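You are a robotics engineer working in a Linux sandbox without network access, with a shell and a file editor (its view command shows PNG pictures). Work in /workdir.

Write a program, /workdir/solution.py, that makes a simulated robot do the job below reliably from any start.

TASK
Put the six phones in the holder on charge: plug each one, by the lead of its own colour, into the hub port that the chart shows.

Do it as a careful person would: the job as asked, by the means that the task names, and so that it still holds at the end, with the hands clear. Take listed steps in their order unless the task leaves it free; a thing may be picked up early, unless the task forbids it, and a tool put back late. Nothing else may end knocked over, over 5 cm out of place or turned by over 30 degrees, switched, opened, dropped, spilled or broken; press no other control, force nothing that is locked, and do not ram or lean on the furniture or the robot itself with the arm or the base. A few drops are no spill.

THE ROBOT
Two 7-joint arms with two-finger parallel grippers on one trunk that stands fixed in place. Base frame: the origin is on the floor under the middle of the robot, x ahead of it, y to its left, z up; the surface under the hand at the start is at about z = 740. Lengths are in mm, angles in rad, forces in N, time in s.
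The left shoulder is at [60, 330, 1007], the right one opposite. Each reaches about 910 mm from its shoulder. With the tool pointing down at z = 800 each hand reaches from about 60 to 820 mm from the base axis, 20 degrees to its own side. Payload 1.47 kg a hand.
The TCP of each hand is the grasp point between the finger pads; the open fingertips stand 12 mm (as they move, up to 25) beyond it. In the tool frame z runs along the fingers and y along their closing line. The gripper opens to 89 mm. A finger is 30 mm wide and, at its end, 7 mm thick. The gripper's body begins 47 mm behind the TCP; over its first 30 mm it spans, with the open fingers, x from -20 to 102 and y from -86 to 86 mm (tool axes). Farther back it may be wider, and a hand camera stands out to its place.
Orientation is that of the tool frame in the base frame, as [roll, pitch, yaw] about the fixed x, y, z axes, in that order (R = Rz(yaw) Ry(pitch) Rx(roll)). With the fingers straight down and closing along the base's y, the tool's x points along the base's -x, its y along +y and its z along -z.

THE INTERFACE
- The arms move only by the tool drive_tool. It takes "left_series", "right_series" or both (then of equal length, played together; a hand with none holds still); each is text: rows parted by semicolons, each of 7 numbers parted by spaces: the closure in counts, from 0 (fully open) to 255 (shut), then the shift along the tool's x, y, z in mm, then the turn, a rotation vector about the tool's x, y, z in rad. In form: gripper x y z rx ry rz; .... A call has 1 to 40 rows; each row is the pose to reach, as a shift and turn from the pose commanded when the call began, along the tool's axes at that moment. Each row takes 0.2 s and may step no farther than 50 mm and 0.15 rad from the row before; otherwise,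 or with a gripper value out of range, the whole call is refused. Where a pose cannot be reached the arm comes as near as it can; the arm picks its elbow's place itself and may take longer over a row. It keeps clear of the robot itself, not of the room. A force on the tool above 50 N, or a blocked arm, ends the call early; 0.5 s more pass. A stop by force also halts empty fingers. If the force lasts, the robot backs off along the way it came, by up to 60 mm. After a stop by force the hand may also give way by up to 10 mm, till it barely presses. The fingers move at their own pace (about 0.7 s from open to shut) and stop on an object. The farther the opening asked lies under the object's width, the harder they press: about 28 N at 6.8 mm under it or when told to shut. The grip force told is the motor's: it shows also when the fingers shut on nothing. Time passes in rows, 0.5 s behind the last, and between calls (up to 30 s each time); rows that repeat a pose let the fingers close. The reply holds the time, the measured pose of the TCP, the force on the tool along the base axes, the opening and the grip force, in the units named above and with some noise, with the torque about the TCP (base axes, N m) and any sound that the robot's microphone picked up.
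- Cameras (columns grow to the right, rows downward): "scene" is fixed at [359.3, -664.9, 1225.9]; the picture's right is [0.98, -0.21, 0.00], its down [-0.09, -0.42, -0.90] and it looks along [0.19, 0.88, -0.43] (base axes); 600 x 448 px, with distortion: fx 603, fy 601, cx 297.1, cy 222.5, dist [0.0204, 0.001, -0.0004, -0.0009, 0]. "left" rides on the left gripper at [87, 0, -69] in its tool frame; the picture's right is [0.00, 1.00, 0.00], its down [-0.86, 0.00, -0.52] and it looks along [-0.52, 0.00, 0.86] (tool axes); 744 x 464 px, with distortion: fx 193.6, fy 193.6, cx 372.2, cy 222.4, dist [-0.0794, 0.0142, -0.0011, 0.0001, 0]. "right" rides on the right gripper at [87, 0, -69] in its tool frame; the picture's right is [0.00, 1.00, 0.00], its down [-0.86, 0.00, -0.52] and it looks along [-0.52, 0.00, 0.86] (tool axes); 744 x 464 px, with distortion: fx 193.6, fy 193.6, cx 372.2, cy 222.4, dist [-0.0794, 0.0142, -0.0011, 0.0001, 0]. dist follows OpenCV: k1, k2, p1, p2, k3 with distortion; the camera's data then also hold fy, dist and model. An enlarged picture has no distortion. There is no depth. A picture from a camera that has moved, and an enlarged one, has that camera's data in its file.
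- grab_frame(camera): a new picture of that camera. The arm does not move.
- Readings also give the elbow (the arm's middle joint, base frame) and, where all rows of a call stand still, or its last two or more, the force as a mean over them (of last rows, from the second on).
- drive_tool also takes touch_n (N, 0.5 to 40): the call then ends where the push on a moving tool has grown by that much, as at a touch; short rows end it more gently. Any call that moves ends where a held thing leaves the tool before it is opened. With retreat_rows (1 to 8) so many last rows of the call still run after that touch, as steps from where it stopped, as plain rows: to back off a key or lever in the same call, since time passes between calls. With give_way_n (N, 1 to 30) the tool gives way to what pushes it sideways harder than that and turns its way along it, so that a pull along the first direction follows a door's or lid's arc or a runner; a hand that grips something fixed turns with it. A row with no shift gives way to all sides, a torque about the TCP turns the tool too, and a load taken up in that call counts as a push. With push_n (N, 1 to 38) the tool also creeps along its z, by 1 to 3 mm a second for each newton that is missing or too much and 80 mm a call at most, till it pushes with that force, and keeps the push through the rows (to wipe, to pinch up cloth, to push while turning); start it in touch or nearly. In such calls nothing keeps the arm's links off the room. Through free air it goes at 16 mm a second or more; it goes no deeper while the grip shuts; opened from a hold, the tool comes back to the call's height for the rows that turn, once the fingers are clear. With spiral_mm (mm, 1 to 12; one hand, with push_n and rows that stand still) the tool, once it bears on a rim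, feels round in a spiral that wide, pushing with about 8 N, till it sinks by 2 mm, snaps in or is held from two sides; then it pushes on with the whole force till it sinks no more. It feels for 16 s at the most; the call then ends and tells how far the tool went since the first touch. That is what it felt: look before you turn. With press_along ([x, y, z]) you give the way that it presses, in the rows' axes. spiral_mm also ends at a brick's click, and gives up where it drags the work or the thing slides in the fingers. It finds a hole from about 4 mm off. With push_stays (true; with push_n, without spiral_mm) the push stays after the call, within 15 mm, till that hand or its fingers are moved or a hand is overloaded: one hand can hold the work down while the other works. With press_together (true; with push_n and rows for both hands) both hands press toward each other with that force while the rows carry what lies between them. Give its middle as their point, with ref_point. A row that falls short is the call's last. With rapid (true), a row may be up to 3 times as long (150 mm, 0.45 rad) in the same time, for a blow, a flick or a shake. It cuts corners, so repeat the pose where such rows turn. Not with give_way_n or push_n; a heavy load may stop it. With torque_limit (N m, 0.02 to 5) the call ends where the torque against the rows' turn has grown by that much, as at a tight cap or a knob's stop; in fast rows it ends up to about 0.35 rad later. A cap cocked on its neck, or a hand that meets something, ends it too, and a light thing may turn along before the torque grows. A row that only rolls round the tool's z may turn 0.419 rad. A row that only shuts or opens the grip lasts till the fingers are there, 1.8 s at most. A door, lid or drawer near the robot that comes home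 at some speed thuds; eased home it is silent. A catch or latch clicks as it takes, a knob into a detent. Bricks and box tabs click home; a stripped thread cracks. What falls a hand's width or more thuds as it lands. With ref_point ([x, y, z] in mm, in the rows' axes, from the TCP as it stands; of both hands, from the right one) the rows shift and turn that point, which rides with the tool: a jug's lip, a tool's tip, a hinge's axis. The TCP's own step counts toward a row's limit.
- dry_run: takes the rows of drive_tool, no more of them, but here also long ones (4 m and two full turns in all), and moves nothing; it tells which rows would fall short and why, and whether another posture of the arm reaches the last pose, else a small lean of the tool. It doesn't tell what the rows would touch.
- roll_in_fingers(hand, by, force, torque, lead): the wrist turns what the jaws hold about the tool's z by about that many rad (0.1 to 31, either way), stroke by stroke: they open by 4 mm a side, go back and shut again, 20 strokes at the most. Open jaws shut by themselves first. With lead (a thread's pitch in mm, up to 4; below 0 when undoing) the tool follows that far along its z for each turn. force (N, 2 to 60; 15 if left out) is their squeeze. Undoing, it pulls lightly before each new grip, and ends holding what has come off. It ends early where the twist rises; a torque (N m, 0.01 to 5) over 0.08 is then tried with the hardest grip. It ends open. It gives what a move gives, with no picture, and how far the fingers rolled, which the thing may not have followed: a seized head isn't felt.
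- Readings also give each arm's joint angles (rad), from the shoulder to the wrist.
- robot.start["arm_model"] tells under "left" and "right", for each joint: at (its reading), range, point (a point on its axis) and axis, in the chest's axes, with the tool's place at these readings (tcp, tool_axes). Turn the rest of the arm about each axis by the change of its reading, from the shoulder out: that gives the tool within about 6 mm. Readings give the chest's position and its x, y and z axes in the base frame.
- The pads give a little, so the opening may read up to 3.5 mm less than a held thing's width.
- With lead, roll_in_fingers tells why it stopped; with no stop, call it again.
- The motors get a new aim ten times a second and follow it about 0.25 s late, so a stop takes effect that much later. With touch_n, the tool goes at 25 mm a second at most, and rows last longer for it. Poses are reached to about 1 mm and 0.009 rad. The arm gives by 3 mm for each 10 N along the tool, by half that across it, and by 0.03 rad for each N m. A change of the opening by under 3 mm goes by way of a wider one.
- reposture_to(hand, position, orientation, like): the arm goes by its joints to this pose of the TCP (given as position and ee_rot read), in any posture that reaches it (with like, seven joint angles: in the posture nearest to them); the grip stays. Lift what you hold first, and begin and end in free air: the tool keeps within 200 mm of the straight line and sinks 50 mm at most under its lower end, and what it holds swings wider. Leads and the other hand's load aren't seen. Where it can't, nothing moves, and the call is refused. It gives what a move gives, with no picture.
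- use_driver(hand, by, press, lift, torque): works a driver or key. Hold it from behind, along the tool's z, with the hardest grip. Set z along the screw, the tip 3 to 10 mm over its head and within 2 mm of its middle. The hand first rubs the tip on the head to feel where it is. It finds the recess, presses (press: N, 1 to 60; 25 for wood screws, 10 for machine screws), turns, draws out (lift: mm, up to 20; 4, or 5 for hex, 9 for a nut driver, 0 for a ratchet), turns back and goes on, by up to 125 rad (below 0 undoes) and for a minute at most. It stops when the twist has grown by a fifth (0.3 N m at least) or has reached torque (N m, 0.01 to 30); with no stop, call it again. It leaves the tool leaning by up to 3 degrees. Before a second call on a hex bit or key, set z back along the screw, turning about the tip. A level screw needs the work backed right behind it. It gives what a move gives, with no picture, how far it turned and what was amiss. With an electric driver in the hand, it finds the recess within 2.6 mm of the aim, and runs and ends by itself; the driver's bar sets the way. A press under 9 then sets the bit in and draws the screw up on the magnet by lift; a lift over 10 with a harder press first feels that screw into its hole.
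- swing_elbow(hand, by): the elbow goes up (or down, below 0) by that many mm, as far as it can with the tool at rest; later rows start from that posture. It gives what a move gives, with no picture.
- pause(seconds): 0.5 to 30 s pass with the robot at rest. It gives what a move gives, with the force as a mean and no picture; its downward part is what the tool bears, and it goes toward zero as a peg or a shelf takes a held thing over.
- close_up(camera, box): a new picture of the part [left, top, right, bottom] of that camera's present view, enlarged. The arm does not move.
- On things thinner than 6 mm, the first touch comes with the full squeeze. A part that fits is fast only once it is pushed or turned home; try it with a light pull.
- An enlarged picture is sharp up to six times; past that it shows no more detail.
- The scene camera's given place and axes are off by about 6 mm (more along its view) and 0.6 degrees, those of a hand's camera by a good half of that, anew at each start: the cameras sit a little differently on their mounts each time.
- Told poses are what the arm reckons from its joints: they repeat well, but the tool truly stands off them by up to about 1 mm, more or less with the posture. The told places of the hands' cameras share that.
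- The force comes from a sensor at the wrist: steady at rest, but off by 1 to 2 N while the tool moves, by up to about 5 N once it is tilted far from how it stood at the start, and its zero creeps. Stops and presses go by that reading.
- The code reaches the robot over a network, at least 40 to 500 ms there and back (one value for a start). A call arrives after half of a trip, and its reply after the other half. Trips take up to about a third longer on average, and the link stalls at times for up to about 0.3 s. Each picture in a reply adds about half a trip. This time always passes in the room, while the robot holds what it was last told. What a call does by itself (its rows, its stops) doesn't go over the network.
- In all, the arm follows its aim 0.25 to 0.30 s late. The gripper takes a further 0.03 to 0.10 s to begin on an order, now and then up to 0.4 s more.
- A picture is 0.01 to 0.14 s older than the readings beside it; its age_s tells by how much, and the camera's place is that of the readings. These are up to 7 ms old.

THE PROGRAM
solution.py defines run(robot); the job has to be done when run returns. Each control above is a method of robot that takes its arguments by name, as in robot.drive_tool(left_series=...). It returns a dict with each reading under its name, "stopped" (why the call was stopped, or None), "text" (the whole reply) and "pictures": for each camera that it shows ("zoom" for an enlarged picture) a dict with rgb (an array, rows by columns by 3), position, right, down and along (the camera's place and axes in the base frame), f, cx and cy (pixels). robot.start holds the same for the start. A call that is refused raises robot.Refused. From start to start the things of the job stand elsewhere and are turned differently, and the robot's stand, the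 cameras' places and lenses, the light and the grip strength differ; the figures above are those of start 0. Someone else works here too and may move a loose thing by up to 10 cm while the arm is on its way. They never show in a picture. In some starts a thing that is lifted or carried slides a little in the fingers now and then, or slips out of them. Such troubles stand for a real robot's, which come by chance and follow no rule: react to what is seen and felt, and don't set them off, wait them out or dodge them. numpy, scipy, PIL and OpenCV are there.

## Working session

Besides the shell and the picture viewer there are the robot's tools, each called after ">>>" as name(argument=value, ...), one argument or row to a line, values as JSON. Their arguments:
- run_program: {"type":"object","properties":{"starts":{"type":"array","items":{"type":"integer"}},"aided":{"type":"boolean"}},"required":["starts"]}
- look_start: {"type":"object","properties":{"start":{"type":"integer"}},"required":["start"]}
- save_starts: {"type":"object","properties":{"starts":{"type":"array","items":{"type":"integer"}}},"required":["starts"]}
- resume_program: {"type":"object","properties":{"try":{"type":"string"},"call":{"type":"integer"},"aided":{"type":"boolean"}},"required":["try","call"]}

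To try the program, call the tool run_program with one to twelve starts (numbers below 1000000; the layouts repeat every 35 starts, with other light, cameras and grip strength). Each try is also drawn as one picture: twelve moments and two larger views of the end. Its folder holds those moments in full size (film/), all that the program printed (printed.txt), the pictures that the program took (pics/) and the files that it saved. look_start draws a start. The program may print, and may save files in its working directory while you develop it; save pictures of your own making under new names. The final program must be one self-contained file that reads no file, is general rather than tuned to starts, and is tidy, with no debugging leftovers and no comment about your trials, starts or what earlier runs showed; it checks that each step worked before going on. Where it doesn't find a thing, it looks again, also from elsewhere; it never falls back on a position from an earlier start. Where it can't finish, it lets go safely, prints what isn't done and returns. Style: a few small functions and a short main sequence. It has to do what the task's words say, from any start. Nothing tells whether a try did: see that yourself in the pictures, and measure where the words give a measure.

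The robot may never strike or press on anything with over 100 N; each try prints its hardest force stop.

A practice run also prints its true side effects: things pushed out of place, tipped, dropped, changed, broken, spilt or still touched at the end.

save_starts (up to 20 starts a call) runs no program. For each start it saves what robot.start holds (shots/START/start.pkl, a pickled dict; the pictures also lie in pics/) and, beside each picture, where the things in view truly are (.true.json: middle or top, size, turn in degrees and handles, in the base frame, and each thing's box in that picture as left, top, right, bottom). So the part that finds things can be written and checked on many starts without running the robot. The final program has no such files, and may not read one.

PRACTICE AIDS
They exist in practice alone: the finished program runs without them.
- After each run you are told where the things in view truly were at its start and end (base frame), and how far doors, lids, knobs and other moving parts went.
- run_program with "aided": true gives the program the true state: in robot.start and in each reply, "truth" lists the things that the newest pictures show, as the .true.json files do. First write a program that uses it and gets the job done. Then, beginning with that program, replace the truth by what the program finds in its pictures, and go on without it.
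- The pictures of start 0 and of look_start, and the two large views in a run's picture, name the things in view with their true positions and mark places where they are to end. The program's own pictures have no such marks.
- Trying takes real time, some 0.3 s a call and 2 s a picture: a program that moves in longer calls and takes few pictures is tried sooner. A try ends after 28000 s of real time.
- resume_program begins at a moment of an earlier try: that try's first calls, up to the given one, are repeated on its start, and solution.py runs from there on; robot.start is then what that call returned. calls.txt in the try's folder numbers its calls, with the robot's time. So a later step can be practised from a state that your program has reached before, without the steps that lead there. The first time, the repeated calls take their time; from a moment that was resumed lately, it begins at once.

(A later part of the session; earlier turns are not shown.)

```bash
cd /workdir && cat src/d_bench.py src/d_hub.py src/e_plug.py src/f_survey.py
```

```text
def distance(points, boxes):
    """How far points lie from the nearest of some boxes; below zero within one."""
    out = np.maximum(boxes[:, 0] - points[..., None, :], points[..., None, :] - boxes[:, 1])
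    return (np.linalg.norm(np.maximum(out, 0), axis=-1) + np.minimum(out.max(-1), 0)).min(-1)


def block(top, low, high):
    """A box that stands on the floor, with its sides and top given from a point."""
    return [[*(top[:2] + low), 0], top + high]


class Bench:
    """What stands on the table, as boxes: the solid things, and the arches of the finished leads."""

    def __init__(self):
        self.hub, self.heading, self.wall, self.leads = None, 0.0, 450.0, []
        self.boxes = self.arches = np.full((1, 2, 3), -1e4)

    def update(self):
        hub, tops = self.hub, np.array([lead.phone.at for lead in self.leads]).reshape(-1, 3)
        self.wall = hub[1] + 435
        boxes = [block(hub, [-41, -107], [31, 107, 0]), block(hub, [130, -229], [192, 229, 16]),
                 block(hub, [275, -330], [900, 900, 900]), block(hub, [-900, 435], [900, 900, 900]),
                 block(hub, [-170, -900], [900, -385, -5])]
        boxes += [block(top, [-8, -38], [8, 38, 0]) for top in tops]
        for way in (1, -1):
            if ((tops[:, 1] - hub[1]) * way > 0).sum() < len(PAINTS) / 2:
                boxes.append(block(hub + 112 * way * Y, [150, -112], [172, 112, 102]))
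        for end in (end for lead in self.leads for end in lead.ends if end.done):
            boxes += [block(end.at, [-5, -8], [5, 8, 36]), block(end.at, [-2, -2], [2, 2, 75])]
        arches = [block(at, [-35, -40], [35, 40, 85]) for lead in self.leads if lead.done
                  for at in np.linspace(lead.port.at, lead.phone.at, 3)]
        self.boxes, self.arches = np.array(boxes), np.array(arches or boxes[:1])

    def landing(self, eye, point, height):
        """Where a thing of that height would lie if it shows in line with a point; None if it would hang."""
        levels = np.arange(TABLE + 70, TABLE - 0.5, -1.0)
        line = eye + (point - eye) * ((levels + height - eye[2]) / (point[2] - eye[2]))[:, None]
        inside = np.r_[distance(line - height * Z, self.boxes) < 0, True]
        at = line[max(inside.argmax() - 1, 0)]
        resting = at[2] < TABLE + 1 + height or distance(at - (height + 2) * Z, self.boxes) < -0.5
        return at if resting and distance(np.linspace(at + 3 * Z, eye, 80), self.boxes).min() > 0 else None


def find_hub(view):
    """Rough middle of the hub's row of ports, and how well it matches."""
    grid = sheet(np.array([560, 60, TABLE + 35]), 240, 400, 2.0)
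    x, y, _ = sheet(np.zeros(3), 56, 124, 2.0).transpose(2, 0, 1)
    pattern = ((x > -40) & (x < 30) & (abs(y) < 106)).astype(np.float32)
    pattern[(abs(x) < 4) & (abs(y) < 94) & (abs(y % 34 - 17) < 7)] = -1
    return best_match(view.sample(grid, view.rgb.min(-1).astype(np.float32)), pattern, grid)


def find_socket(view, guess, kind, colour, reach):
    """The socket near a guessed place on a level face of that colour, and how well it matches."""
    half = np.array(kind.socket) / 2
    grid = sheet(guess, *(half + 1.6 + reach), 0.2)
    offsets = abs(sheet(np.zeros(3), *(half + 1.6), 0.2)[..., :2] / half)
    pattern = ((np.linalg.norm(offsets, axis=-1) if kind is ROUND else offsets.max(-1)) > 1).astype(np.float32)
    soften = lambda image: cv2.GaussianBlur(image, (0, 0), 2.5)
    return best_match(soften(view.sample(grid, view.paint(colour))), soften(pattern), grid)


def hub_white(view, hub):
    """The colour in which a camera shows the white top of the hub."""
    pixels = view.sample(sheet(hub - 5 * X, 28, 96, 2.0), view.rgb).reshape(-1, 3).astype(float)
    return np.median(pixels[pixels.sum(1) >= np.median(pixels.sum(1))], axis=0)


def fit_ports(views, hub):
    """The camera's mount and the hub's place and turn that agree best with the ports in several views."""
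    seen = []
    for view in views:
        rough, _ = hub_near(view, hub)
        for port in PORTS:
            at, score = find_socket(view, rough + port, WIDE, "white", 7)
            if score > 0.8:
                seen.append((view, port, view.project(at), np.linalg.norm(at - view.eye) / view.focal[0]))

    def misses(v):
        off = [(view.place(v[:6]).project(v[6:9] + turn(Z * v[9]) @ port) - pixel) * scale / 0.3
               for view, port, pixel, scale in seen]
        return np.r_[np.ravel(off), v[:3] / 2.5, v[3:6] / 0.005, (v[6:9] - hub) / [30, 30, 0.8], v[9]]

    fit = least_squares(misses, np.r_[np.zeros(6), hub, 0], loss="soft_l1", x_scale="jac")
    note('ports', len(seen), np.round(fit.x, 3), 'rms', np.std(fit.fun[:2 * len(seen)]) * 0.3) #DEV
    return fit.x[:6], fit.x[6:9], fit.x[9], len(seen)


def hub_near(view, hub):
    """The middle of the row of ports near a guessed place."""
    grid = sheet(hub, 24, 116, 0.5)
    x, y, _ = sheet(np.zeros(3), 8, 100, 0.5).transpose(2, 0, 1)
    pattern = 1 - ((abs(x) < 3.3) & (abs(y % 34 - 17) < 7.1)).astype(np.float32)
    return best_match(view.sample(grid, view.paint("white")), pattern, grid)


def crossing(sightings):
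    """The point nearest to the lines from some eyes through some points, and how far it lies from them."""
    across = np.array([np.eye(3) - np.outer(unit(at - eye), unit(at - eye)) for eye, at in sightings])
    eyes = np.array([eye for eye, _ in sightings])
    point = np.linalg.solve(across.sum(0), np.einsum("nij,nj->i", across, eyes))
    return point, np.linalg.norm(np.einsum("nij,nj->ni", across, point - eyes), axis=1).max()


def phone_socket(view, hub, colour):
    """The socket in the top of the phone of that colour: its place at a guessed height, its kind and its score."""
    grid = sheet(hub + [160, 0, 95], 55, 290, 1.0)
    x, y, _ = abs(sheet(np.zeros(3), 10, 22, 1.0)).transpose(2, 0, 1)
    pattern = ((x < 5.5) & ((x > 2.5) | (y > 4))).astype(np.float32)
    paint = view.sample(grid, view.paint(colour)) * view.shows(grid)
    top = grid.reshape(-1, 3)[cv2.filter2D(paint, -1, pattern - 0.7 * (x > 8)).argmax()]
    return max(((*find_socket(view, top, kind, colour, [4, 28]), kind) for kind in (FLAT, ROUND)), key=lambda s: s[1])


def find_phones(views, hub):
    """Place and kind of the socket of each phone that two views agree on."""
    phones = {}
    for colour in PAINTS:
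        seen = [(view.eye, *phone_socket(view, hub, colour)) for view in views]
        seen = sorted((s for s in seen if s[2] > 0.85), key=lambda s: -s[2])
        for first, second in itertools.combinations(seen, 2):
            at, miss = crossing([first[:2], second[:2]])
            if miss < 1 and 70 < at[2] - hub[2] < 120:
                phones[colour] = at, first[3]
                note('phone', colour, np.round(at - hub, 1), first[3].name, round(miss, 2), round(first[2], 2), round(second[2], 2)) #DEV
                break
    return phones


def chart_digits(view):
    """The six digits of the chart: the mask of each, and the pixels on the line that leads to it."""
    light = cv2.GaussianBlur(view.rgb.max(-1), (0, 0), 0.8).astype(np.float32)
    paper = cv2.morphologyEx(light, cv2.MORPH_CLOSE, np.ones((25, 25), np.uint8))
    _, labels, stats, _ = cv2.connectedComponentsWithStats((light < 0.55 * paper).astype(np.uint8))
    digits = []
    for label, (left, top, width, height, area) in enumerate(stats):
        box = np.s_[top:top + height, left:left + width]
        if 0.5 < width / height < 0.95 and 0.3 < area / (width * height) < 0.8 and paper[box].min() > 0.6 * paper.max():
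            line = sheet(np.array([left + width / 2, top - 0.5 * height]), 0.15 * height, 0.3 * height, 1, Y[:2], X[:2])
            digits.append(((labels[box] == label).astype(np.float32), line))
    digits = sorted(digits, key=lambda digit: -len(digit[0]))[:6]
    return digits if len(digits) == 6 and len(digits[5][0]) > 0.8 * len(digits[0][0]) else None


def read_chart(chart, hub_view, ports):
    """The port for each colour: the one whose printed digit matches that at the end of the colour's line."""
    digits = chart_digits(chart)
    if digits is None:
        return None
    ink = 255 - hub_view.rgb.max(-1).astype(np.float32)
    printed = [hub_view.sample(sheet(port - 23 * X, 14, 11, 0.4), ink) for port in ports]
    glyphs = [cv2.resize(mask, (round(44 * mask.shape[1] / len(mask)), 44)) for mask, _ in digits]
    alike = np.array([[cv2.matchTemplate(p, np.pad(g, 4), cv2.TM_CCOEFF_NORMED).max() for p in printed] for g in glyphs])
    tinted = np.array([[np.percentile(pick(chart.paint(colour), line), 90) * (colour != "white") for _, line in digits]
                       for colour in PAINTS])
    port_of, digit_of = (linear_sum_assignment(-table)[1] for table in (alike, tinted))
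    note('chart', np.round(alike[range(6), port_of], 2), np.round(tinted[range(6), digit_of], 2), port_of[digit_of] + 1) #DEV
    if np.median(alike[range(6), port_of]) < 0.65 or np.sort(tinted[range(6), digit_of])[1] < 0.4:
        return None
    return dict(zip(PAINTS, ports[port_of[digit_of]]))


# A plug's place is the middle of its body's front face; its axes are its way, its width and its thickness.
Plug = namedtuple("Plug", "colour kind at axes score", defaults=[0.0])


def body_points(kind):
    """Points on the rounded rims of a plug's body, in its own axes."""
    angles = np.radians(np.arange(7.5, 360, 15))
    ways = np.c_[np.cos(angles), np.sin(angles)]
    core = np.sign(ways) * (np.array([kind.width, kind.thick]) / 2 - kind.radius)
    rims = []
    for bend in np.radians([0, 30, 60, 90]):
        back, rim = BEVEL * (1 - np.sin(bend)), core + ways * (kind.radius - BEVEL * (1 - np.cos(bend)))
        rims += [np.c_[np.full(len(rim), x), rim] for x in (-back, back - kind.length)]
    return np.vstack(rims)


def outline(view, plug, count=72):
    """Evenly spread points on the body's outline in a view, in its own axes, with their outward ways."""
    points = body_points(plug.kind)
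    pixels = view.project(plug.at + points @ plug.axes.T)
    hull = cv2.convexHull(pixels.astype(np.float32), returnPoints=False)[:, 0]
    hull = np.r_[hull, hull[0]]
    sides = np.diff(pixels[hull], axis=0)
    run = np.r_[0, np.cumsum(np.linalg.norm(sides, axis=1))]
    marks = (np.arange(count) + 0.5) / count * run[-1]
    way = sides[np.searchsorted(run, marks) - 1]
    normals = np.c_[way[:, 1], -way[:, 0]] / np.linalg.norm(way, axis=1, keepdims=True)
    return np.column_stack([np.interp(marks, run, column) for column in points[hull].T]), normals


def edges(view, colour, pixels, normals, reach):
    """How many pixels out along each normal the colour ends, and how plainly."""
    steps = np.linspace(-reach, reach, 41)
    lines = pixels[:, None] + steps[:, None] * normals[:, None]
    gap = max(1.5, reach / 8) * normals[:, None]
    paint, rgb = view.paint(colour), view.rgb.astype(np.float32)
    jump = np.linalg.norm(pick(rgb, lines - 0.6 * gap) - pick(rgb, lines + 0.6 * gap), axis=-1)
    ends = np.clip(pick(paint, lines - 2 * gap) - pick(paint, lines + 2 * gap), 0, 1)
    best = (jump * ends ** 2 * (1 - 0.5 * (steps / reach) ** 2)).argmax(1)
    return steps[best], ends[np.arange(len(best)), best]


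def fit_plug(view, guess, slack, reaches=(3.5, 2, 1.2, 0.8)):
    """The plug whose outline fits a view best; slack tells how freely it shifts and turns about its own axes."""
    middle = guess.axes[:, 0] * -guess.kind.length / 2
    def moved(v):
        spin = turn(guess.axes @ v[3:])
        return guess._replace(at=guess.at + guess.axes @ v[:3] + middle - spin @ middle, axes=spin @ guess.axes)

    scale = view.focal[0] / ((guess.at - view.eye) @ view.axes[:, 2])
    blur, v = 0.5 + 0.05 * scale, np.zeros(6)
    for reach in reaches:
        points, normals = outline(view, moved(v))
        seen = lambda v: (lambda plug: view.project(plug.at + points @ plug.axes.T))(moved(v))
        pixels = seen(v)
        out, plain = edges(view, guess.colour, pixels, normals, max(reach * scale, 2.0))
        off = lambda v: ((seen(v) - pixels) * normals).sum(1) - out
        loose = max(blur, reach * scale / 6)
        for _ in range(4):
            now = off(v)
            J = np.column_stack([(off(v + 1e-3 * e) - now) / 1e-3 for e in np.eye(6)])
            weight = plain / (loose ** 2 + now ** 2) / 4
            stiff = 1 / np.square(slack)
            v = v - np.linalg.solve(J.T * weight @ J + np.diag(stiff), J.T * weight @ now + stiff * v)
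    return moved(v)._replace(score=np.mean(np.minimum(2 * plain, 1) * np.exp(-0.5 * (off(v) / blur) ** 2)))


def likely_places(image, shown):
    """Rows, columns and headings at which a map of paint, one pixel a millimetre, looks like a lying plug."""
    x, y, _ = sheet(np.zeros(3), 28, 28, 1.0).transpose(2, 0, 1)
    headings, scores = np.radians(np.arange(0, 180, 15)), []
    for heading in headings:
        along, across = abs(x * np.cos(heading) + y * np.sin(heading)), abs(y * np.cos(heading) - x * np.sin(heading))
        body = (along < 13) & (across < 5)
        beside = (along < 22) & (across > np.where(along < 18, 10, 4.5)) & (across < 13)
        scores.append(cv2.filter2D(image, -1, (body / body.sum() - beside / beside.sum()).astype(np.float32)))
    best = np.max(scores, axis=0) * cv2.erode(shown.astype(np.uint8), np.ones((25, 25)))
    while best.max() > 0.33:
        row, column = np.unravel_index(best.argmax(), best.shape)
        cv2.circle(best, (int(column), int(row)), 10, 0, -1)
        yield row, column, headings[np.argmax([score[row, column] for score in scores])]


def middle_of(plug):
    return plug.at - plug.kind.length / 2 * plug.axes[:, 0]


def level_axes(plug):
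    """The plug's way on the table, the way across it, and up."""
    return frame(Z, plug.axes[:, 0])


def spans(plug):
    """How broad and how high the plug lies."""
    kind, (c, s) = plug.kind, abs(plug.axes[2, :0:-1])
    core = np.array([kind.width, kind.thick]) - 2 * kind.radius
    return core @ [[c, s], [s, c]] + 2 * kind.radius


def on_edge(plug):
    return plug.kind is not ROUND and abs(plug.axes[2, 1]) > 0.6


def footprint(plug, ahead, half_length, half_width):
    """Points in a level strip along a lying plug, about a place so far ahead of its front."""
    return sheet(plug.at + ahead * plug.axes[:, 0], half_length, half_width, 1.0, *level_axes(plug).T[:2])


def facing(view, plug):
    """The plug turned so that its lead is behind it; scored down unless its colour fills it and ends at its tip."""
    paint = lambda *strip: view.sample(footprint(*strip), view.paint(plug.colour))
    tail = lambda plug: paint(plug, -plug.kind.length - 11, 8, 2).max(1).mean()
    other = plug._replace(at=plug.at - plug.kind.length * plug.axes[:, 0], axes=plug.axes * [-1, -1, 1])
    best = max(plug, other, key=tail)
    filled = paint(best, -plug.kind.length / 2, 11, 3).mean()
    beyond = paint(best, 15 if plug.colour == "white" else 5, 2, 4).max(1).mean()
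    return best._replace(score=best.score * min(1, 0.4 + tail(best)) * min(1, 0.3 + filled) * (1 - 0.5 * beyond))


def settle(view, colour, kinds, middle, way):
    """The best fit of any of the kinds, flat or on edge, to a plug that lies about there."""
    fits = []
    for kind, roll, shift in itertools.product(kinds, (0, np.pi / 2), (-5, 0, 5)):
        if not (roll and kind is ROUND):
            raised = (view.eye - middle) / (view.eye - middle)[2] * (kind.width - kind.thick) / 2 * (roll > 0)
            guess = Plug(colour, kind, middle + raised + way * (kind.length / 2 + shift), frame(Z, way) @ turn(X * roll))
            fit = facing(view, fit_plug(view, guess, [5, 2, 5, 0.1, 0.2, 0.08] if roll else [5, 5, 2, 0.1, 0.08, 0.2]))
            fits.append(fit._replace(score=fit.score + 0.008 * (spans(fit)[0] - WIDE.width) - 0.05 * (roll > 0)))
    return max(fits, key=lambda plug: plug.score)


def distinct(plugs):
    """The plugs without those that lie where a better one does."""
    kept = []
    for plug in sorted(plugs, key=lambda plug: -plug.score):
        if all(np.linalg.norm(middle_of(plug) - middle_of(other)) > 11 for other in kept):
            kept.append(plug)
    return kept


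def lying_plugs(view, bench, colour, kinds):
    """The plugs of one colour that a view shows lying about, the plainest first."""
    grid = sheet(np.array([*bench.hub[:2] + [30, 30], TABLE + 5]), 250, 410, 1.0)
    found = []
    for row, column, heading in likely_places(view.sample(grid, view.paint(colour)), view.shows(grid)):
        middle = bench.landing(view.eye, grid[row, column], 4.5)
        if middle is not None and not (colour == "white" and np.all(abs(middle - bench.hub) < [45, 110, 15])):
            found.append(settle(view, colour, kinds, middle, turn(Z * heading)[:, 0]))
        if len(found) == 8:
            break
    return distinct(plug for plug in found if plug.score > 0.3)
class End:
    """One plug of a lead, with the socket that it belongs in and the colour round that socket."""

    def __init__(self, colour, kind, at, face):
        self.colour, self.kind, self.at, self.face, self.done = colour, kind, at, face, False

    def __str__(self):
        return f"the {self.colour} lead's plug for the {'hub' if self.kind is WIDE else 'phone'}"


class Lead:
    """A lead with its two ends, the hub's first, and the hand that serves it."""

    def __init__(self, hand, colour, port, socket, kind):
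        self.hand, self.colour, self.setbacks, self.blocked, self.tried, self.shams = hand, colour, 0, False, [], []
        self.port, self.phone = End(colour, WIDE, port, "white"), End(colour, kind, socket, colour)
        self.ends = [self.port, self.phone]

    @property
    def loose(self):
        return [end for end in self.ends if not end.done]

    @property
    def done(self):
        return not self.loose


def park(hand):
    """Takes the hand up and out of the way."""
    rise(hand)
    return hand.travel(hand.bench.hub + [-140, 290 * hand.sign, 260], frame([0.2, 0, -1], X))


def rise(hand, height=TABLE + 175):
    if hand.p[2] < height:
        hand.move(np.array([*hand.p[:2], height]), step=25)


def sight_hub(hands):
    """A first place for the hub, from the pictures at the start or else from above the table."""
    hub, score = max((find_hub(View(hand.lens, hand)) for hand in hands), key=lambda found: found[1])
    for eye in ([480, 0, 1080], [420, -100, 1120], [540, 60, 1120]):
        if score < 0.62 and hands[0].aim(np.array(eye), np.array([*eye[:2], TABLE])):
            hub, score = find_hub(hands[0].look(around(np.array([*eye[:2], TABLE]), 400, 400, 0)))
    return hub if score >= 0.62 else None


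def calibrate(hand):
    """Finds the camera's mount and colour cast, and the hub, from three views of the ports; returns the first."""
    bench, views, side = hand.bench, [], hand.sign * Y
    for eye, target, up in ((-60 * X + 70 * side + 200 * Z, -60 * X + 70 * side, X),
                            (-110 * X + 20 * side + 190 * Z, 30 * X + 20 * side, X),
                            (-100 * X + 60 * side + 190 * Z, 40 * X + 60 * side, -X)):
        if hand.aim(bench.hub + eye, bench.hub + target, up):
            views.append(hand.look(around(bench.hub - 15 * X, 35, 125, 0)))
    if not views:
        return None
    hand.white = hub_white(views[0], bench.hub)
    for view in views:
        view.white = hand.white
    mount, hub, heading, count = fit_ports(views, bench.hub)
    if count < 9:
        return None
    hand.mount, bench.hub = mount, hub
    bench.heading = heading if abs(heading) > 0.02 else 0.0
    bench.update()
    return views[0].place(mount)


def survey_phones(hand, wanted):
    """The sockets of the phones on the hand's side, from as many views as it takes."""
    hub, views, phones = hand.bench.hub, [], {}
    for x, y in ((130, 50), (130, 150), (100, 100), (150, 0)):
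        if len(phones) < wanted and hand.aim(hub + [x, y * hand.sign, 290], hub + [x + 30, y * hand.sign, 0]):
            views.append(hand.look(around(hub + [160, 110 * hand.sign, 95], 20, 115, 0)))
            phones = {c: s for c, s in find_phones(views, hub).items() if (s[0][1] - hub[1]) * hand.sign > 0}
    return phones


def survey_chart(hand, hub_view):
    """The port for each colour."""
    bench = hand.bench
    for eye in ([0, 0, 290], [40, -50, 320], [-40, 30, 260]):
        if hand.aim(bench.hub + eye, bench.hub + [330, 0, 50]):
            chart = hand.look(bench.hub + np.array([[290, 280, 80], [290, -280, 80], [370, 0, 370]]))
            ports = read_chart(chart, hub_view, bench.hub + PORTS @ turn(Z * bench.heading).T)
            if ports:
                return ports
    return {}


def search(lead):
    """The loose plugs of a lead, with the next one first, and the view that shows that one best."""
    hand, hub, kinds = lead.hand, lead.hand.bench.hub, [end.kind for end in lead.loose]
    best, found = 0, ([], None)
    for x, y in ((40, 160), (70, 290), (70, 30), (-70, 220), (-70, 20)):
        spot = hub + [x, y * hand.sign, -30]
        if best < 0.55 and hand.aim(spot + 300 * Z, spot - 40 * X):
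            view = hand.look(around(spot + 30 * X, 130, 170, 0))
            plugs = [plug for plug in lying_plugs(view, hand.bench, lead.colour, kinds)
                     if all(np.linalg.norm(plug.at - sham) > 12 for sham in lead.shams)]
            dump(f'{tag()}_search_{lead.colour}', view, plugs=plugs); note('search', x, y, [brief(p) for p in plugs[:3]]) #DEV
            plugs = [plug for kind in kinds for plug in [plug for plug in plugs if plug.kind is kind][:1]]
            if plugs and plugs[0].score - 0.3 * (plugs[0].kind is not kinds[0]) > best:
                best, found = plugs[0].score - 0.3 * (plugs[0].kind is not kinds[0]), (plugs, view)
    return found


def covered(view, bench, points, colours):
    """The share of some points on the table on which a view shows one of the colours."""
    level = view.eye + (points - view.eye) * (bench.hub[2] - 8 - view.eye[2]) / (points[..., 2:] - view.eye[2])
    painted = np.max([view.sample(points, view.paint(colour)) for colour in colours], axis=0) > 0.6
    return (painted & (np.minimum(distance(level, bench.boxes), distance(points, bench.boxes)) > 5)).mean()


def crossed(lead, plugs, view):
    """Whether another loose lead lies across this lead's plugs."""
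    bench = lead.hand.bench
    colours = [other.colour for other in bench.leads if other is not lead and not other.done]
    zones = [footprint(plug, -18, 20, plug.kind.width / 2 + 3) for plug in plugs if colours]
    note('crossed', [round(float(covered(view, bench, zone, colours)), 3) for zone in zones]) #DEV
    return any(covered(view, bench, zone, colours) > 0.03 for zone in zones)
```

```bash
cd /workdir && cat src/g_pick.py src/h_seat.py src/y_main.py; cat sm.py dv.py
```

```text
# A grip: how far back from the plug's body, the camera over the lead (1) or over the tip (-1), its lean and roll.
Grip = namedtuple("Grip", "back way lean roll")
ROLLS = (0, 0.12, -0.12, 0.24, -0.24)
FLAT_GRIPS = [Grip(0, 1, lean, roll) for roll in ROLLS for lean in (0.21, 0.32, 0.45)]
EDGE_GRIPS = [Grip(0, 1, lean, roll) for lean in (0.6, 0.45, 0.21) for roll in ROLLS]
TURNED_GRIPS = [Grip(0, -1, lean, roll) for roll in ROLLS for lean in (0, 0.25)]
NECK_GRIPS = [Grip(back, way, lean, roll) for back in (27, 50) for roll in ROLLS for way in (1, -1) for lean in (0, 0.25)]
CLIMB = 150 * Z


def grip_pose(plug, grip):
    """The TCP's pose for a lying plug: leaning over its lead, with the fingers short of its front."""
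    R = turn(X * grip.roll) @ frame([np.sin(grip.lean), 0, -np.cos(grip.lean)], -grip.way * X)
    corners = around(24 * Z, 15, gap(plug, grip) / 2 + 6, 0) @ R.T
    p = [plug.kind.length / 2 - 3.5 - grip.back - corners[:, 0].max(), 24 * -R[1, 2], -spans(plug)[1] / 2 - corners[:, 2].min()]
    return middle_of(plug) + level_axes(plug) @ p, level_axes(plug) @ R


def gap(plug, grip):
    """How far the fingers are open when they come down."""
    return 12 if grip.back else spans(plug)[0] + 6


def postures_for(hand, p, R, opening, margin, climb=CLIMB):
    """Postures from which the hand can come down to a low pose, if that keeps so far from everything."""
    middles, radii = hand_balls(p + np.outer([3, 30, 60, 90], Z), R, opening)
    if (distance(middles, hand.bench.boxes) - radii).min() < margin:
        return []
    return [q for q in hand.chain.postures(p + climb, R, hand.bench.wall) if hand.reaches(p, R, q, 3, np.s_[-5:])]


def approach(hand, plug, grips):
    """Takes the hand over a plug for the first of the grips that is clear of everything; returns that grip."""
    failures = 0
    for grip in grips:
        p, R = grip_pose(plug, grip)
        goals = postures_for(hand, p, R, gap(plug, grip), 1)
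        if goals and hand.travel(p + CLIMB, R, goals):
            note('grip', grip) #DEV
            hand.move(p + 45 * Z, R, step=30)
            return grip
        failures += bool(goals)
        if failures == 3:
            break
    note('NOGRIP') #DEV
    return None


def close_look(lead, plug):
    """The plug as it shows from just above."""
    view = lead.hand.look(around(middle_of(plug), 36, 36, 0))
    middle = middle_of(plug) - (view.eye - plug.at) / (view.eye - plug.at)[2] * (spans(plug)[1] - plug.kind.thick) / 2
    seen = settle(view, plug.colour, [end.kind for end in lead.loose], middle, level_axes(plug)[:, 0])
    dump(f'{tag()}_close_{plug.colour}', view, plugs=[seen]); note('close', brief(seen), 'moved', np.round(seen.at - plug.at, 1), truth_of(view, seen)) #DEV
    return seen


def touch_down(hand, p, R, opening=None):
    """Lowers the fingers to the table; returns how much higher than expected they met something."""
    hand.move(p + 16 * Z, R, opening, step=20, rest=1)
    hand.move(p - 4 * Z, R, step=3, touch_n=3)
    early = hand.p[2] - p[2]
    hand.move(np.array([*p[:2], hand.p[2] + 0.7]))
    note('touch', round(early, 1)) #DEV
    return early


def reach_for(lead, plug, by_neck):
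    """Brings the hand over a plug, anew if it lies otherwise than it seemed; returns the plug and the grip for it."""
    for _ in range(3):
        grips = NECK_GRIPS if by_neck else (EDGE_GRIPS if on_edge(plug) else FLAT_GRIPS) + TURNED_GRIPS + NECK_GRIPS
        grip = approach(lead.hand, plug, grips)
        if grip is None:
            break
        first, plug = plug, close_look(lead, plug)
        if plug.score < 0.3:
            lead.shams.append(first.at)
            break
        near = np.linalg.norm(plug.at - first.at) < 12 and plug.axes[:, 0] @ first.axes[:, 0] > 0.9
        if near and (on_edge(plug) == on_edge(first) or by_neck):
            return plug, grip
        rise(lead.hand)
    return plug, None


def grasp(hand, plug, grip):
    """Closes the fingers on a plug; returns it in the tool's frame if they hold it squarely."""
    early = touch_down(hand, *grip_pose(plug, grip), gap(plug, grip))
    at, way = (hand.R.T @ v * [1, 0, 1] for v in (plug.at - hand.p, plug.axes[:, 0]))
    hand.move(opening=0, rest=1)
    note('width', hand.width) #DEV
    if early < 4.5 and grip.back == 0 and grip.way > 0:
        for size, thickness in ((plug.kind.width, np.cross(way, Y)), (plug.kind.thick, Y)):
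            if -1.0 < hand.width - size < 0.6:
                return plug._replace(at=at, axes=frame(thickness, way))
    return None


def resting_places(lead, plug, others, view):
    """Poses on the table for a plug, the best first: near, clear of other things, and not tried before."""
    bench = lead.hand.bench
    colours = [colour for colour in PAINTS if colour != lead.colour]
    anchor = next((end.at for end in lead.ends if end.done), plug.at)
    heading = np.arctan2(*plug.axes[1::-1, 0])

    def cost(place):
        middle = middle_of(place)
        moved = np.linalg.norm(middle - middle_of(plug)) / 60 + np.linalg.norm(place.axes[:, 0] - plug.axes[:, 0])
        cluttered = covered(view, bench, footprint(place, -18, 28, 24), colours)
        crowded = sum(max(0, 32 - np.linalg.norm(middle - at)) for at in lead.tried + [middle_of(p) for p in others])
        taut = max(0, np.linalg.norm(middle - anchor) - 290)
        return moved + 30 * cluttered + crowded / 10 + taut / 20 + 2 * (distance(middle, bench.arches) < 15)

    spots = sheet(np.array([*bench.hub[:2] + [80, 40 * lead.hand.sign], TABLE + 4]), 120, 280, 20.0).reshape(-1, 3)
    spots = spots[(distance(spots, bench.boxes) > 30) & ((spots[:, 1] - bench.hub[1]) * lead.hand.sign > -60)]
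    ways = [turn(Z * angle) for angle in (heading, np.clip(heading, -0.6, 0.6))]
    return sorted((plug._replace(at=spot + 13 * axes[:, 0], axes=axes) for spot in spots for axes in ways), key=cost)


def lay_down(lead, plug, grip, others, view):
    """Puts what the hand holds down where it can be gripped well; a plug that is held on edge is tipped over."""
    hand = lead.hand
    tipped = grip.back == 0 and plug.kind is not ROUND and hand.width < plug.kind.thick + 1
    lead.tried += [] if tipped and lead.setbacks < 2 else [middle_of(plug)]
    grip = grip._replace(roll=grip.roll + 0.6 * (-1) ** lead.setbacks if tipped else 0)
    failures = 0
    for place in resting_places(lead, plug, others, view)[:80]:
        p, R = grip_pose(place, grip)
        handy = postures_for(hand, *grip_pose(place, FLAT_GRIPS[0]), 30, 5)
        goals = handy and postures_for(hand, p, R, hand.width + 8, 5, 70 * Z)
        if goals and hand.travel(p + 70 * Z, R, goals):
            note('LAY', np.round(place.at - hand.bench.hub), np.round(place.axes[:2, 0], 2), grip) #DEV
            touch_down(hand, p, R)
            return
        failures += bool(goals)
        if failures == 3:
            break
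    note('NOLAY') #DEV
    p, R = grip_pose(plug, grip._replace(roll=0))
    if hand.travel(p + CLIMB, R):
        touch_down(hand, p, R)


def in_hand(hand, held):
    """The held plug as the camera shows it now, in the tool's frame; None if it is gone or cocked."""
    across = abs(held.axes[1]) > 0.7
    if abs(hand.width - across @ [0, held.kind.width, held.kind.thick]) > 1.3:
        return None
    guess = held._replace(at=hand.p + hand.R @ held.at, axes=hand.R @ held.axes)
    view = hand.look(around(middle_of(guess), 12, 12, 22))
    slack = np.r_[np.where(across, 1, [4, 2, 2]), np.where(across, 0.1, 0.02)]
    fits = [fit_plug(view, guess._replace(at=guess.at + shift * guess.axes[:, 0]), slack) for shift in (0, -5, 5)]
    seen = max(fits, key=lambda plug: plug.score)
    dump(f'{tag()}_held_{held.colour}', view, plugs=[seen], guess=guess); note('held', round(seen.score, 2), 'moved', np.round(guess.axes.T @ (seen.at - guess.at), 1), np.round(Rot.from_matrix(guess.axes.T @ seen.axes).as_rotvec(), 3), truth_of(view, seen)) #DEV
    return seen._replace(at=hand.R.T @ (seen.at - hand.p), axes=hand.R.T @ seen.axes) if seen.score > 0.5 else held


def over(hand, held, tip):
    """The TCP's pose that holds the plug upright with its tip at a point."""
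    R = turn(Z * hand.bench.heading) @ frame(-X, -Z) @ held.axes.T
    return tip - R @ (held.at + held.kind.tip * held.axes[:, 0]), R


def backward(R):
    """The level way from the fingers to the wrist."""
    return -unit(R[:, 2] * [1, 1, 0])


def carry(hand, held, end):
    """Brings a held plug before its socket, either way round; returns it as it is then meant to go in."""
    options = [held, held._replace(axes=held.axes * [1, -1, -1])]
    for held in sorted(options, key=lambda held: -backward(over(hand, held, end.at)[1]) @ [-2, hand.sign, 0]):
        home, R = over(hand, held, end.at - held.kind.tip * Z)
        p = home + 15 * backward(R) + (58 + held.kind.tip) * Z
        goals = [q for q in hand.chain.postures(p, R, hand.bench.wall) if hand.reaches(home, R, q, -4)]
        if goals and hand.travel(p, R, goals):
            return held
    note('NOCARRY') #DEV
    return None


def depth(hand, held, end):
    """How far the plug's tip is below the rim of its socket."""
    return (end.at - hand.p - hand.R @ (held.at + held.kind.tip * held.axes[:, 0]))[2]


def press(hand, force, **options):
    """Pushes the held plug down; tells whether it snapped in."""
    hand.move(push_n=force, press_along=(hand.R.T @ -Z).tolist(), **options)
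    note('  press', force, hand.heard, [v for k, v in hand.reply.items() if 'first touch' in k], (hand.stopped or '')[30:90]) #DEV
    return "snap" in hand.heard


def regrip(hand, higher):
    """Takes hold of a standing plug anew, somewhat higher."""
    place = hand.p + higher * Z
    hand.move(opening=hand.width + 5, rest=1)
    for _ in range(2):
        hand.move(place)
    hand.move(opening=0, rest=1)


def holds(hand):
    """Whether the plug withstands a light pull."""
    start = hand.p
    hand.move(start + 9 * Z, step=1.5, touch_n=4)
    note('pull', hand.p - start, hand.force, bool(hand.stopped)) #DEV
    return bool(hand.stopped)


def push_home(hand, end, held):
    """Feels for the socket under the plug and pushes it in, with a new grip if need be; tells whether it sits."""
    snapped = press(hand, 18, rest=2, spiral_mm=4)
    note('SEAT', end, round(depth(hand, held, end), 1), hand.heard, [v for k, v in hand.reply.items() if 'first touch' in k], (hand.stopped or '')[30:90]) #DEV
    if snapped or depth(hand, held, end) < 3.5:
        return snapped
    regrip(hand, 4)
    note('AGAIN', hand.width) #DEV
    if press(hand, 24, rest=10):
        return True
    regrip(hand, 0)
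    return holds(hand)


def seat(hand, end, held):
    """Plugs in a plug that is held before its socket, if that socket shows free; tells whether it sits."""
    for detour in (0 * X, 45 * Y * hand.sign, -45 * Y * hand.sign):
        if detour.any():
            hand.move(*over(hand, held, end.at + 30 * Z), step=10)
            hand.move(*over(hand, held, end.at + 110 * Z + detour), step=25)
        hand.move(*over(hand, held, end.at + 58 * Z), step=25)
        held = in_hand(hand, held)
        if held is None:
            return False
        hand.move(*over(hand, held, end.at + 16 * Z), step=20, rest=1)
        view = hand.look(around(end.at + 15 * Z, 10, 14, 20))
        at, score = find_socket(view, end.at, end.kind, end.face, 4)
        dump(f'{tag()}_socket_{held.colour}', view, socket=at); note('socket', np.round(at - end.at, 1), round(score, 2), 'HIDDEN' * (score < 0.75)) #DEV
        if score > 0.75:
            end.at = at
            for height in (4, 2):
                hand.move(*over(hand, held, end.at + height * Z))
            sits = push_home(hand, end, held)
            dump(f'{tag()}_seated_{held.colour}', hand.look(around(end.at + 15 * Z, 10, 14, 20))); note(truth_of(view, held, hand)) #DEV
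            if sits:
                return True
    hand.move(*over(hand, held, end.at + 58 * Z), step=10)
    return False


def let_go(hand):
    """Opens the fingers and draws them off a seated plug."""
    hand.move(opening=hand.width + 6, rest=1)
    hand.move(hand.p + 16 * Z, step=8)
    hand.move(hand.p + 45 * backward(hand.R) + 30 * Z, step=15)


def plug_in(lead, plugs, view):
    """Picks up a lead's plug and plugs it in; else lays it down so that it lies better for the next try."""
    hand, end = lead.hand, lead.loose[0]
    plug, grip = reach_for(lead, plugs[0], lead.blocked)
    if grip is None:
        return
    held = grasp(hand, plug, grip)
    lead.blocked = hand.width < 2 and not lead.blocked
    if hand.width >= 2:
        rise(hand, hand.p[2] + (CLIMB[2] if held else 40))
        held = held and plug.kind is end.kind and carry(hand, held, end)
        end.done = bool(held) and seat(hand, end, held)
    if end.done:
        let_go(hand)
        hand.bench.update()
    elif hand.width >= 2:
        lay_down(lead, plug, grip, plugs[1:], view)
        hand.move(opening=hand.width + 10, rest=1)
        hand.move(hand.p - 30 * hand.R[:, 2], step=15)


def connect(lead):
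    """One try at plugging in the next end of a lead."""
    hand, end = lead.hand, lead.loose[0]
    note('=====', end, lead.setbacks, hand.reply['t'], 'call', _CALLS[0]) #DEV
    plugs, view = search(lead)
    if not plugs:
        lead.setbacks += 3
        lead.shams.clear()
    elif lead.setbacks == 0 and len(lead.loose) == 2 and crossed(lead, plugs, view):
        lead.setbacks += 3
    else:
        plug_in(lead, plugs, view)
        if not end.done:
            lead.setbacks += 1
            rise(hand)
        hand.move(opening=30)
        dump(f'{tag()}_scene', View(hand.robot.grab_frame(camera='scene')['pictures']['scene'], hand)) #DEV


def survey(hands):
    """Finds the hub, the phones and the chart, and lists the leads from the middle outward, hand by hand."""
    bench, phones = hands[0].bench, {}
    bench.hub = sight_hub(hands)
    bench.update()
    for hand, other in (hands, hands[::-1]):
        park(other)
        hub_view = calibrate(hand)
        phones[hand] = survey_phones(hand, 3)
    ports = survey_chart(hand, hub_view)
    for hand in hands[::-1]:
        for colour, socket in sorted(phones[hand].items(), key=lambda item: item[1][0][1] * hand.sign):
            bench.leads.append(Lead(hand, colour, ports[colour], *socket))
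    bench.update()


def run(robot):
    bench = Bench()
    hands = [Hand(robot, side, bench) for side in ("left", "right")]
    survey(hands)
    for hand in hands:
        hand.move(opening=30)
    busy = hands[1]
    while todo := [lead for lead in bench.leads if not lead.done and lead.setbacks < 7]:
        lead = min(todo, key=lambda lead: (lead.setbacks // 3, lead.hand is not busy))
        if lead.hand is not busy:
            park(busy)
            busy = lead.hand
        connect(lead)
    for x, y, z, tx, tz in ((-130, 0, 200, 0, 15), (-90, 110, 240, 160, 110), (-90, -110, 240, 160, 110)): #DEV
        if busy.aim(bench.hub + [x, y, z], bench.hub + [tx, y, tz]): dump(f'{tag()}_final', busy.look(around(bench.hub + [tx, y, tz], 10, 110, 40)), ends=[(e.colour, e.kind.name, e.at, e.done) for l in bench.leads for e in l.ends]) #DEV
    park(busy)
    for lead in bench.leads:
        for end in lead.loose:
            print("Not done:", end)
"""summary of a run: python3 sm.py 015 [start ...] [-v]"""
import sys,glob,re
run=sys.argv[1]; v='-v' in sys.argv; want=[a for a in sys.argv[2:] if a!='-v']
for d in sorted(glob.glob(f'/workdir/runs/{run}_start*'),key=lambda d:int(d.split('start')[1])):
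    st=d.split('start')[1]
    if want and st not in want: continue
    try: L=open(d+'/log.txt').read()
    except OSError: print(st,'no log'); continue
    parts=L.split('===== '); out=[]
    flags=lambda p:[k+(f'x{p.count(k)}' if p.count(k)>1 else '') for k in ('REFUSED','NOROUTE','NOTRAVEL','NOGRIP','LAY','AGAIN','HEARD','Traceback','NOCARRY','NOLAY','HIDDEN','passed its limit','Grip(back=27','Grip(back=50','way=-1','lean=0.6') if k in p]
    if flags(parts[0]): out.append('survey:'+','.join(flags(parts[0])))
    ok=0
    for p in parts[1:]:
        m=re.match(r"the (\w+) lead's plug for the (\w+) (\d+) ([\d.]+) call (\d+)",p)
        if not m: continue
        name=f'{m[1]}-{m[2]}@{m[5]}'; f=flags(p); seats=re.findall(r'^SEAT.*? (-?[\d.]+) (\w*) ',p,re.M); ns=p.count('\nsearch')
        good=len(seats)==1 and seats[0][1]=='snap'; ok+=any(s[1]=='snap' for s in seats)
        t=re.findall(r'^touch (\S+)',p,re.M); w=re.findall(r'^width (\S+)',p,re.M); c=re.findall(r'^close \w+ (\w+) (\[.*?\]) (yaw=\S+ dip=\S+ roll=\S+ s=\S+)',p,re.M)
        f2=[x for x in f if not x.startswith('REFUSED')]
        if v or not good or f2 or ns>1 or float(t[0])>2.5:
            out.append(f"{name} srch{ns} {' | '.join(x[2] for x in c)} t={','.join(t)} w={','.join(w)} seat={[' '.join(s) for s in seats]} {' '.join(f)}"+(' postponed' if not c and 'crossed' in p and not f else ''))
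    print(f'## {st}: snaps {ok}', 'refusals', L.count('REFUSED'), *re.findall(r'^END.*',L,re.M)); [print('   ',o) for o in out]
import pickle, glob, sys, os, numpy as np, cv2, importlib.util
sys.path.insert(0,'/workdir')
src=''.join(open(f).read() for f in ['/workdir/src/a_head.py','/workdir/src/dev.py']+sorted(glob.glob('/workdir/src/[b-y]_*.py')))
open('/workdir/tmp/lib.py','w').write(src)
sys.path.insert(0,'/workdir/tmp')
from lib import *
import lib
np.set_printoptions(precision=2,suppress=True,linewidth=170)
def load(f):
    d=pickle.load(open(f,'rb')); v=View.__new__(View); v.white=np.full(3,210.); v.paints={}; v.__dict__.update(d)
    v.rgb=cv2.imdecode(d['rgb'],1)[...,::-1].copy(); v.name=os.path.basename(f)[:-4]; return v
def montage(ims,nc,sc=1.0,names=None,out='/workdir/tmp/a.png'):
    H=max(i.shape[0] for i in ims); W=max(i.shape[1] for i in ims); t=[]
    for k,i in enumerate(ims):
        if i.ndim==2: i=np.dstack([i]*3)
        c=np.zeros((H,W,3),np.uint8); c[:i.shape[0],:i.shape[1]]=i
        c=cv2.resize(c,None,fx=sc,fy=sc,interpolation=cv2.INTER_AREA if sc<1 else cv2.INTER_CUBIC)
        if names: cv2.putText(c,str(names[k]),(3,14),0,0.5,(255,255,0),1)
        t.append(c)
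    while len(t)%nc: t.append(np.zeros_like(t[0]))
    cv2.imwrite(out,np.vstack([np.hstack(t[j:j+nc]) for j in range(0,len(t),nc)])[...,::-1])
def show(files,nc,sc):
    vs=[load(f) for f in files]; montage([v.rgb for v in vs],nc,sc,[v.name for v in vs])
def calib(v,d,side):
    m,h,W=pickle.load(open('/workdir/tmp/cal.pkl','rb'))[d,side]; v.white=W; v.place(m); v.hub=h; return v
def draw(v,plug,im=None,col=(255,0,255)):
    im=v.rgb.copy() if im is None else im
    pts,_=outline(v,plug)
    for u in v.project(plug.at+np.vstack([pts,[[plug.kind.tip,0,0]]])@plug.axes.T): cv2.circle(im,tuple(np.round(u*16).astype(int)),16,col,-1,cv2.LINE_AA,4)
    return im
KINDS={k.name:k for k in (WIDE,FLAT,ROUND)}
def P(t): return Plug(t[0],KINDS[t[1]],*t[2:])
def drawn(f):
    v=load(f); im=v.rgb.copy()
    for t in getattr(v,'plugs',[]): draw(v,P(t),im)
    if hasattr(v,'socket'): cv2.drawMarker(im,tuple(np.round(v.project(v.socket)).astype(int)),(255,0,255),0,12)
    return im
def look(pat,nc,sc,crop=None):
    fs=sorted(f for p in pat.split() for f in glob.glob('/workdir/runs/'+p+'.pkl'))
    montage([drawn(f)[:,crop:744-crop] if crop else drawn(f) for f in fs],nc,sc,[f.split('/')[-2].split('start')[1]+':'+os.path.basename(f)[:-4] for f in fs])
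```

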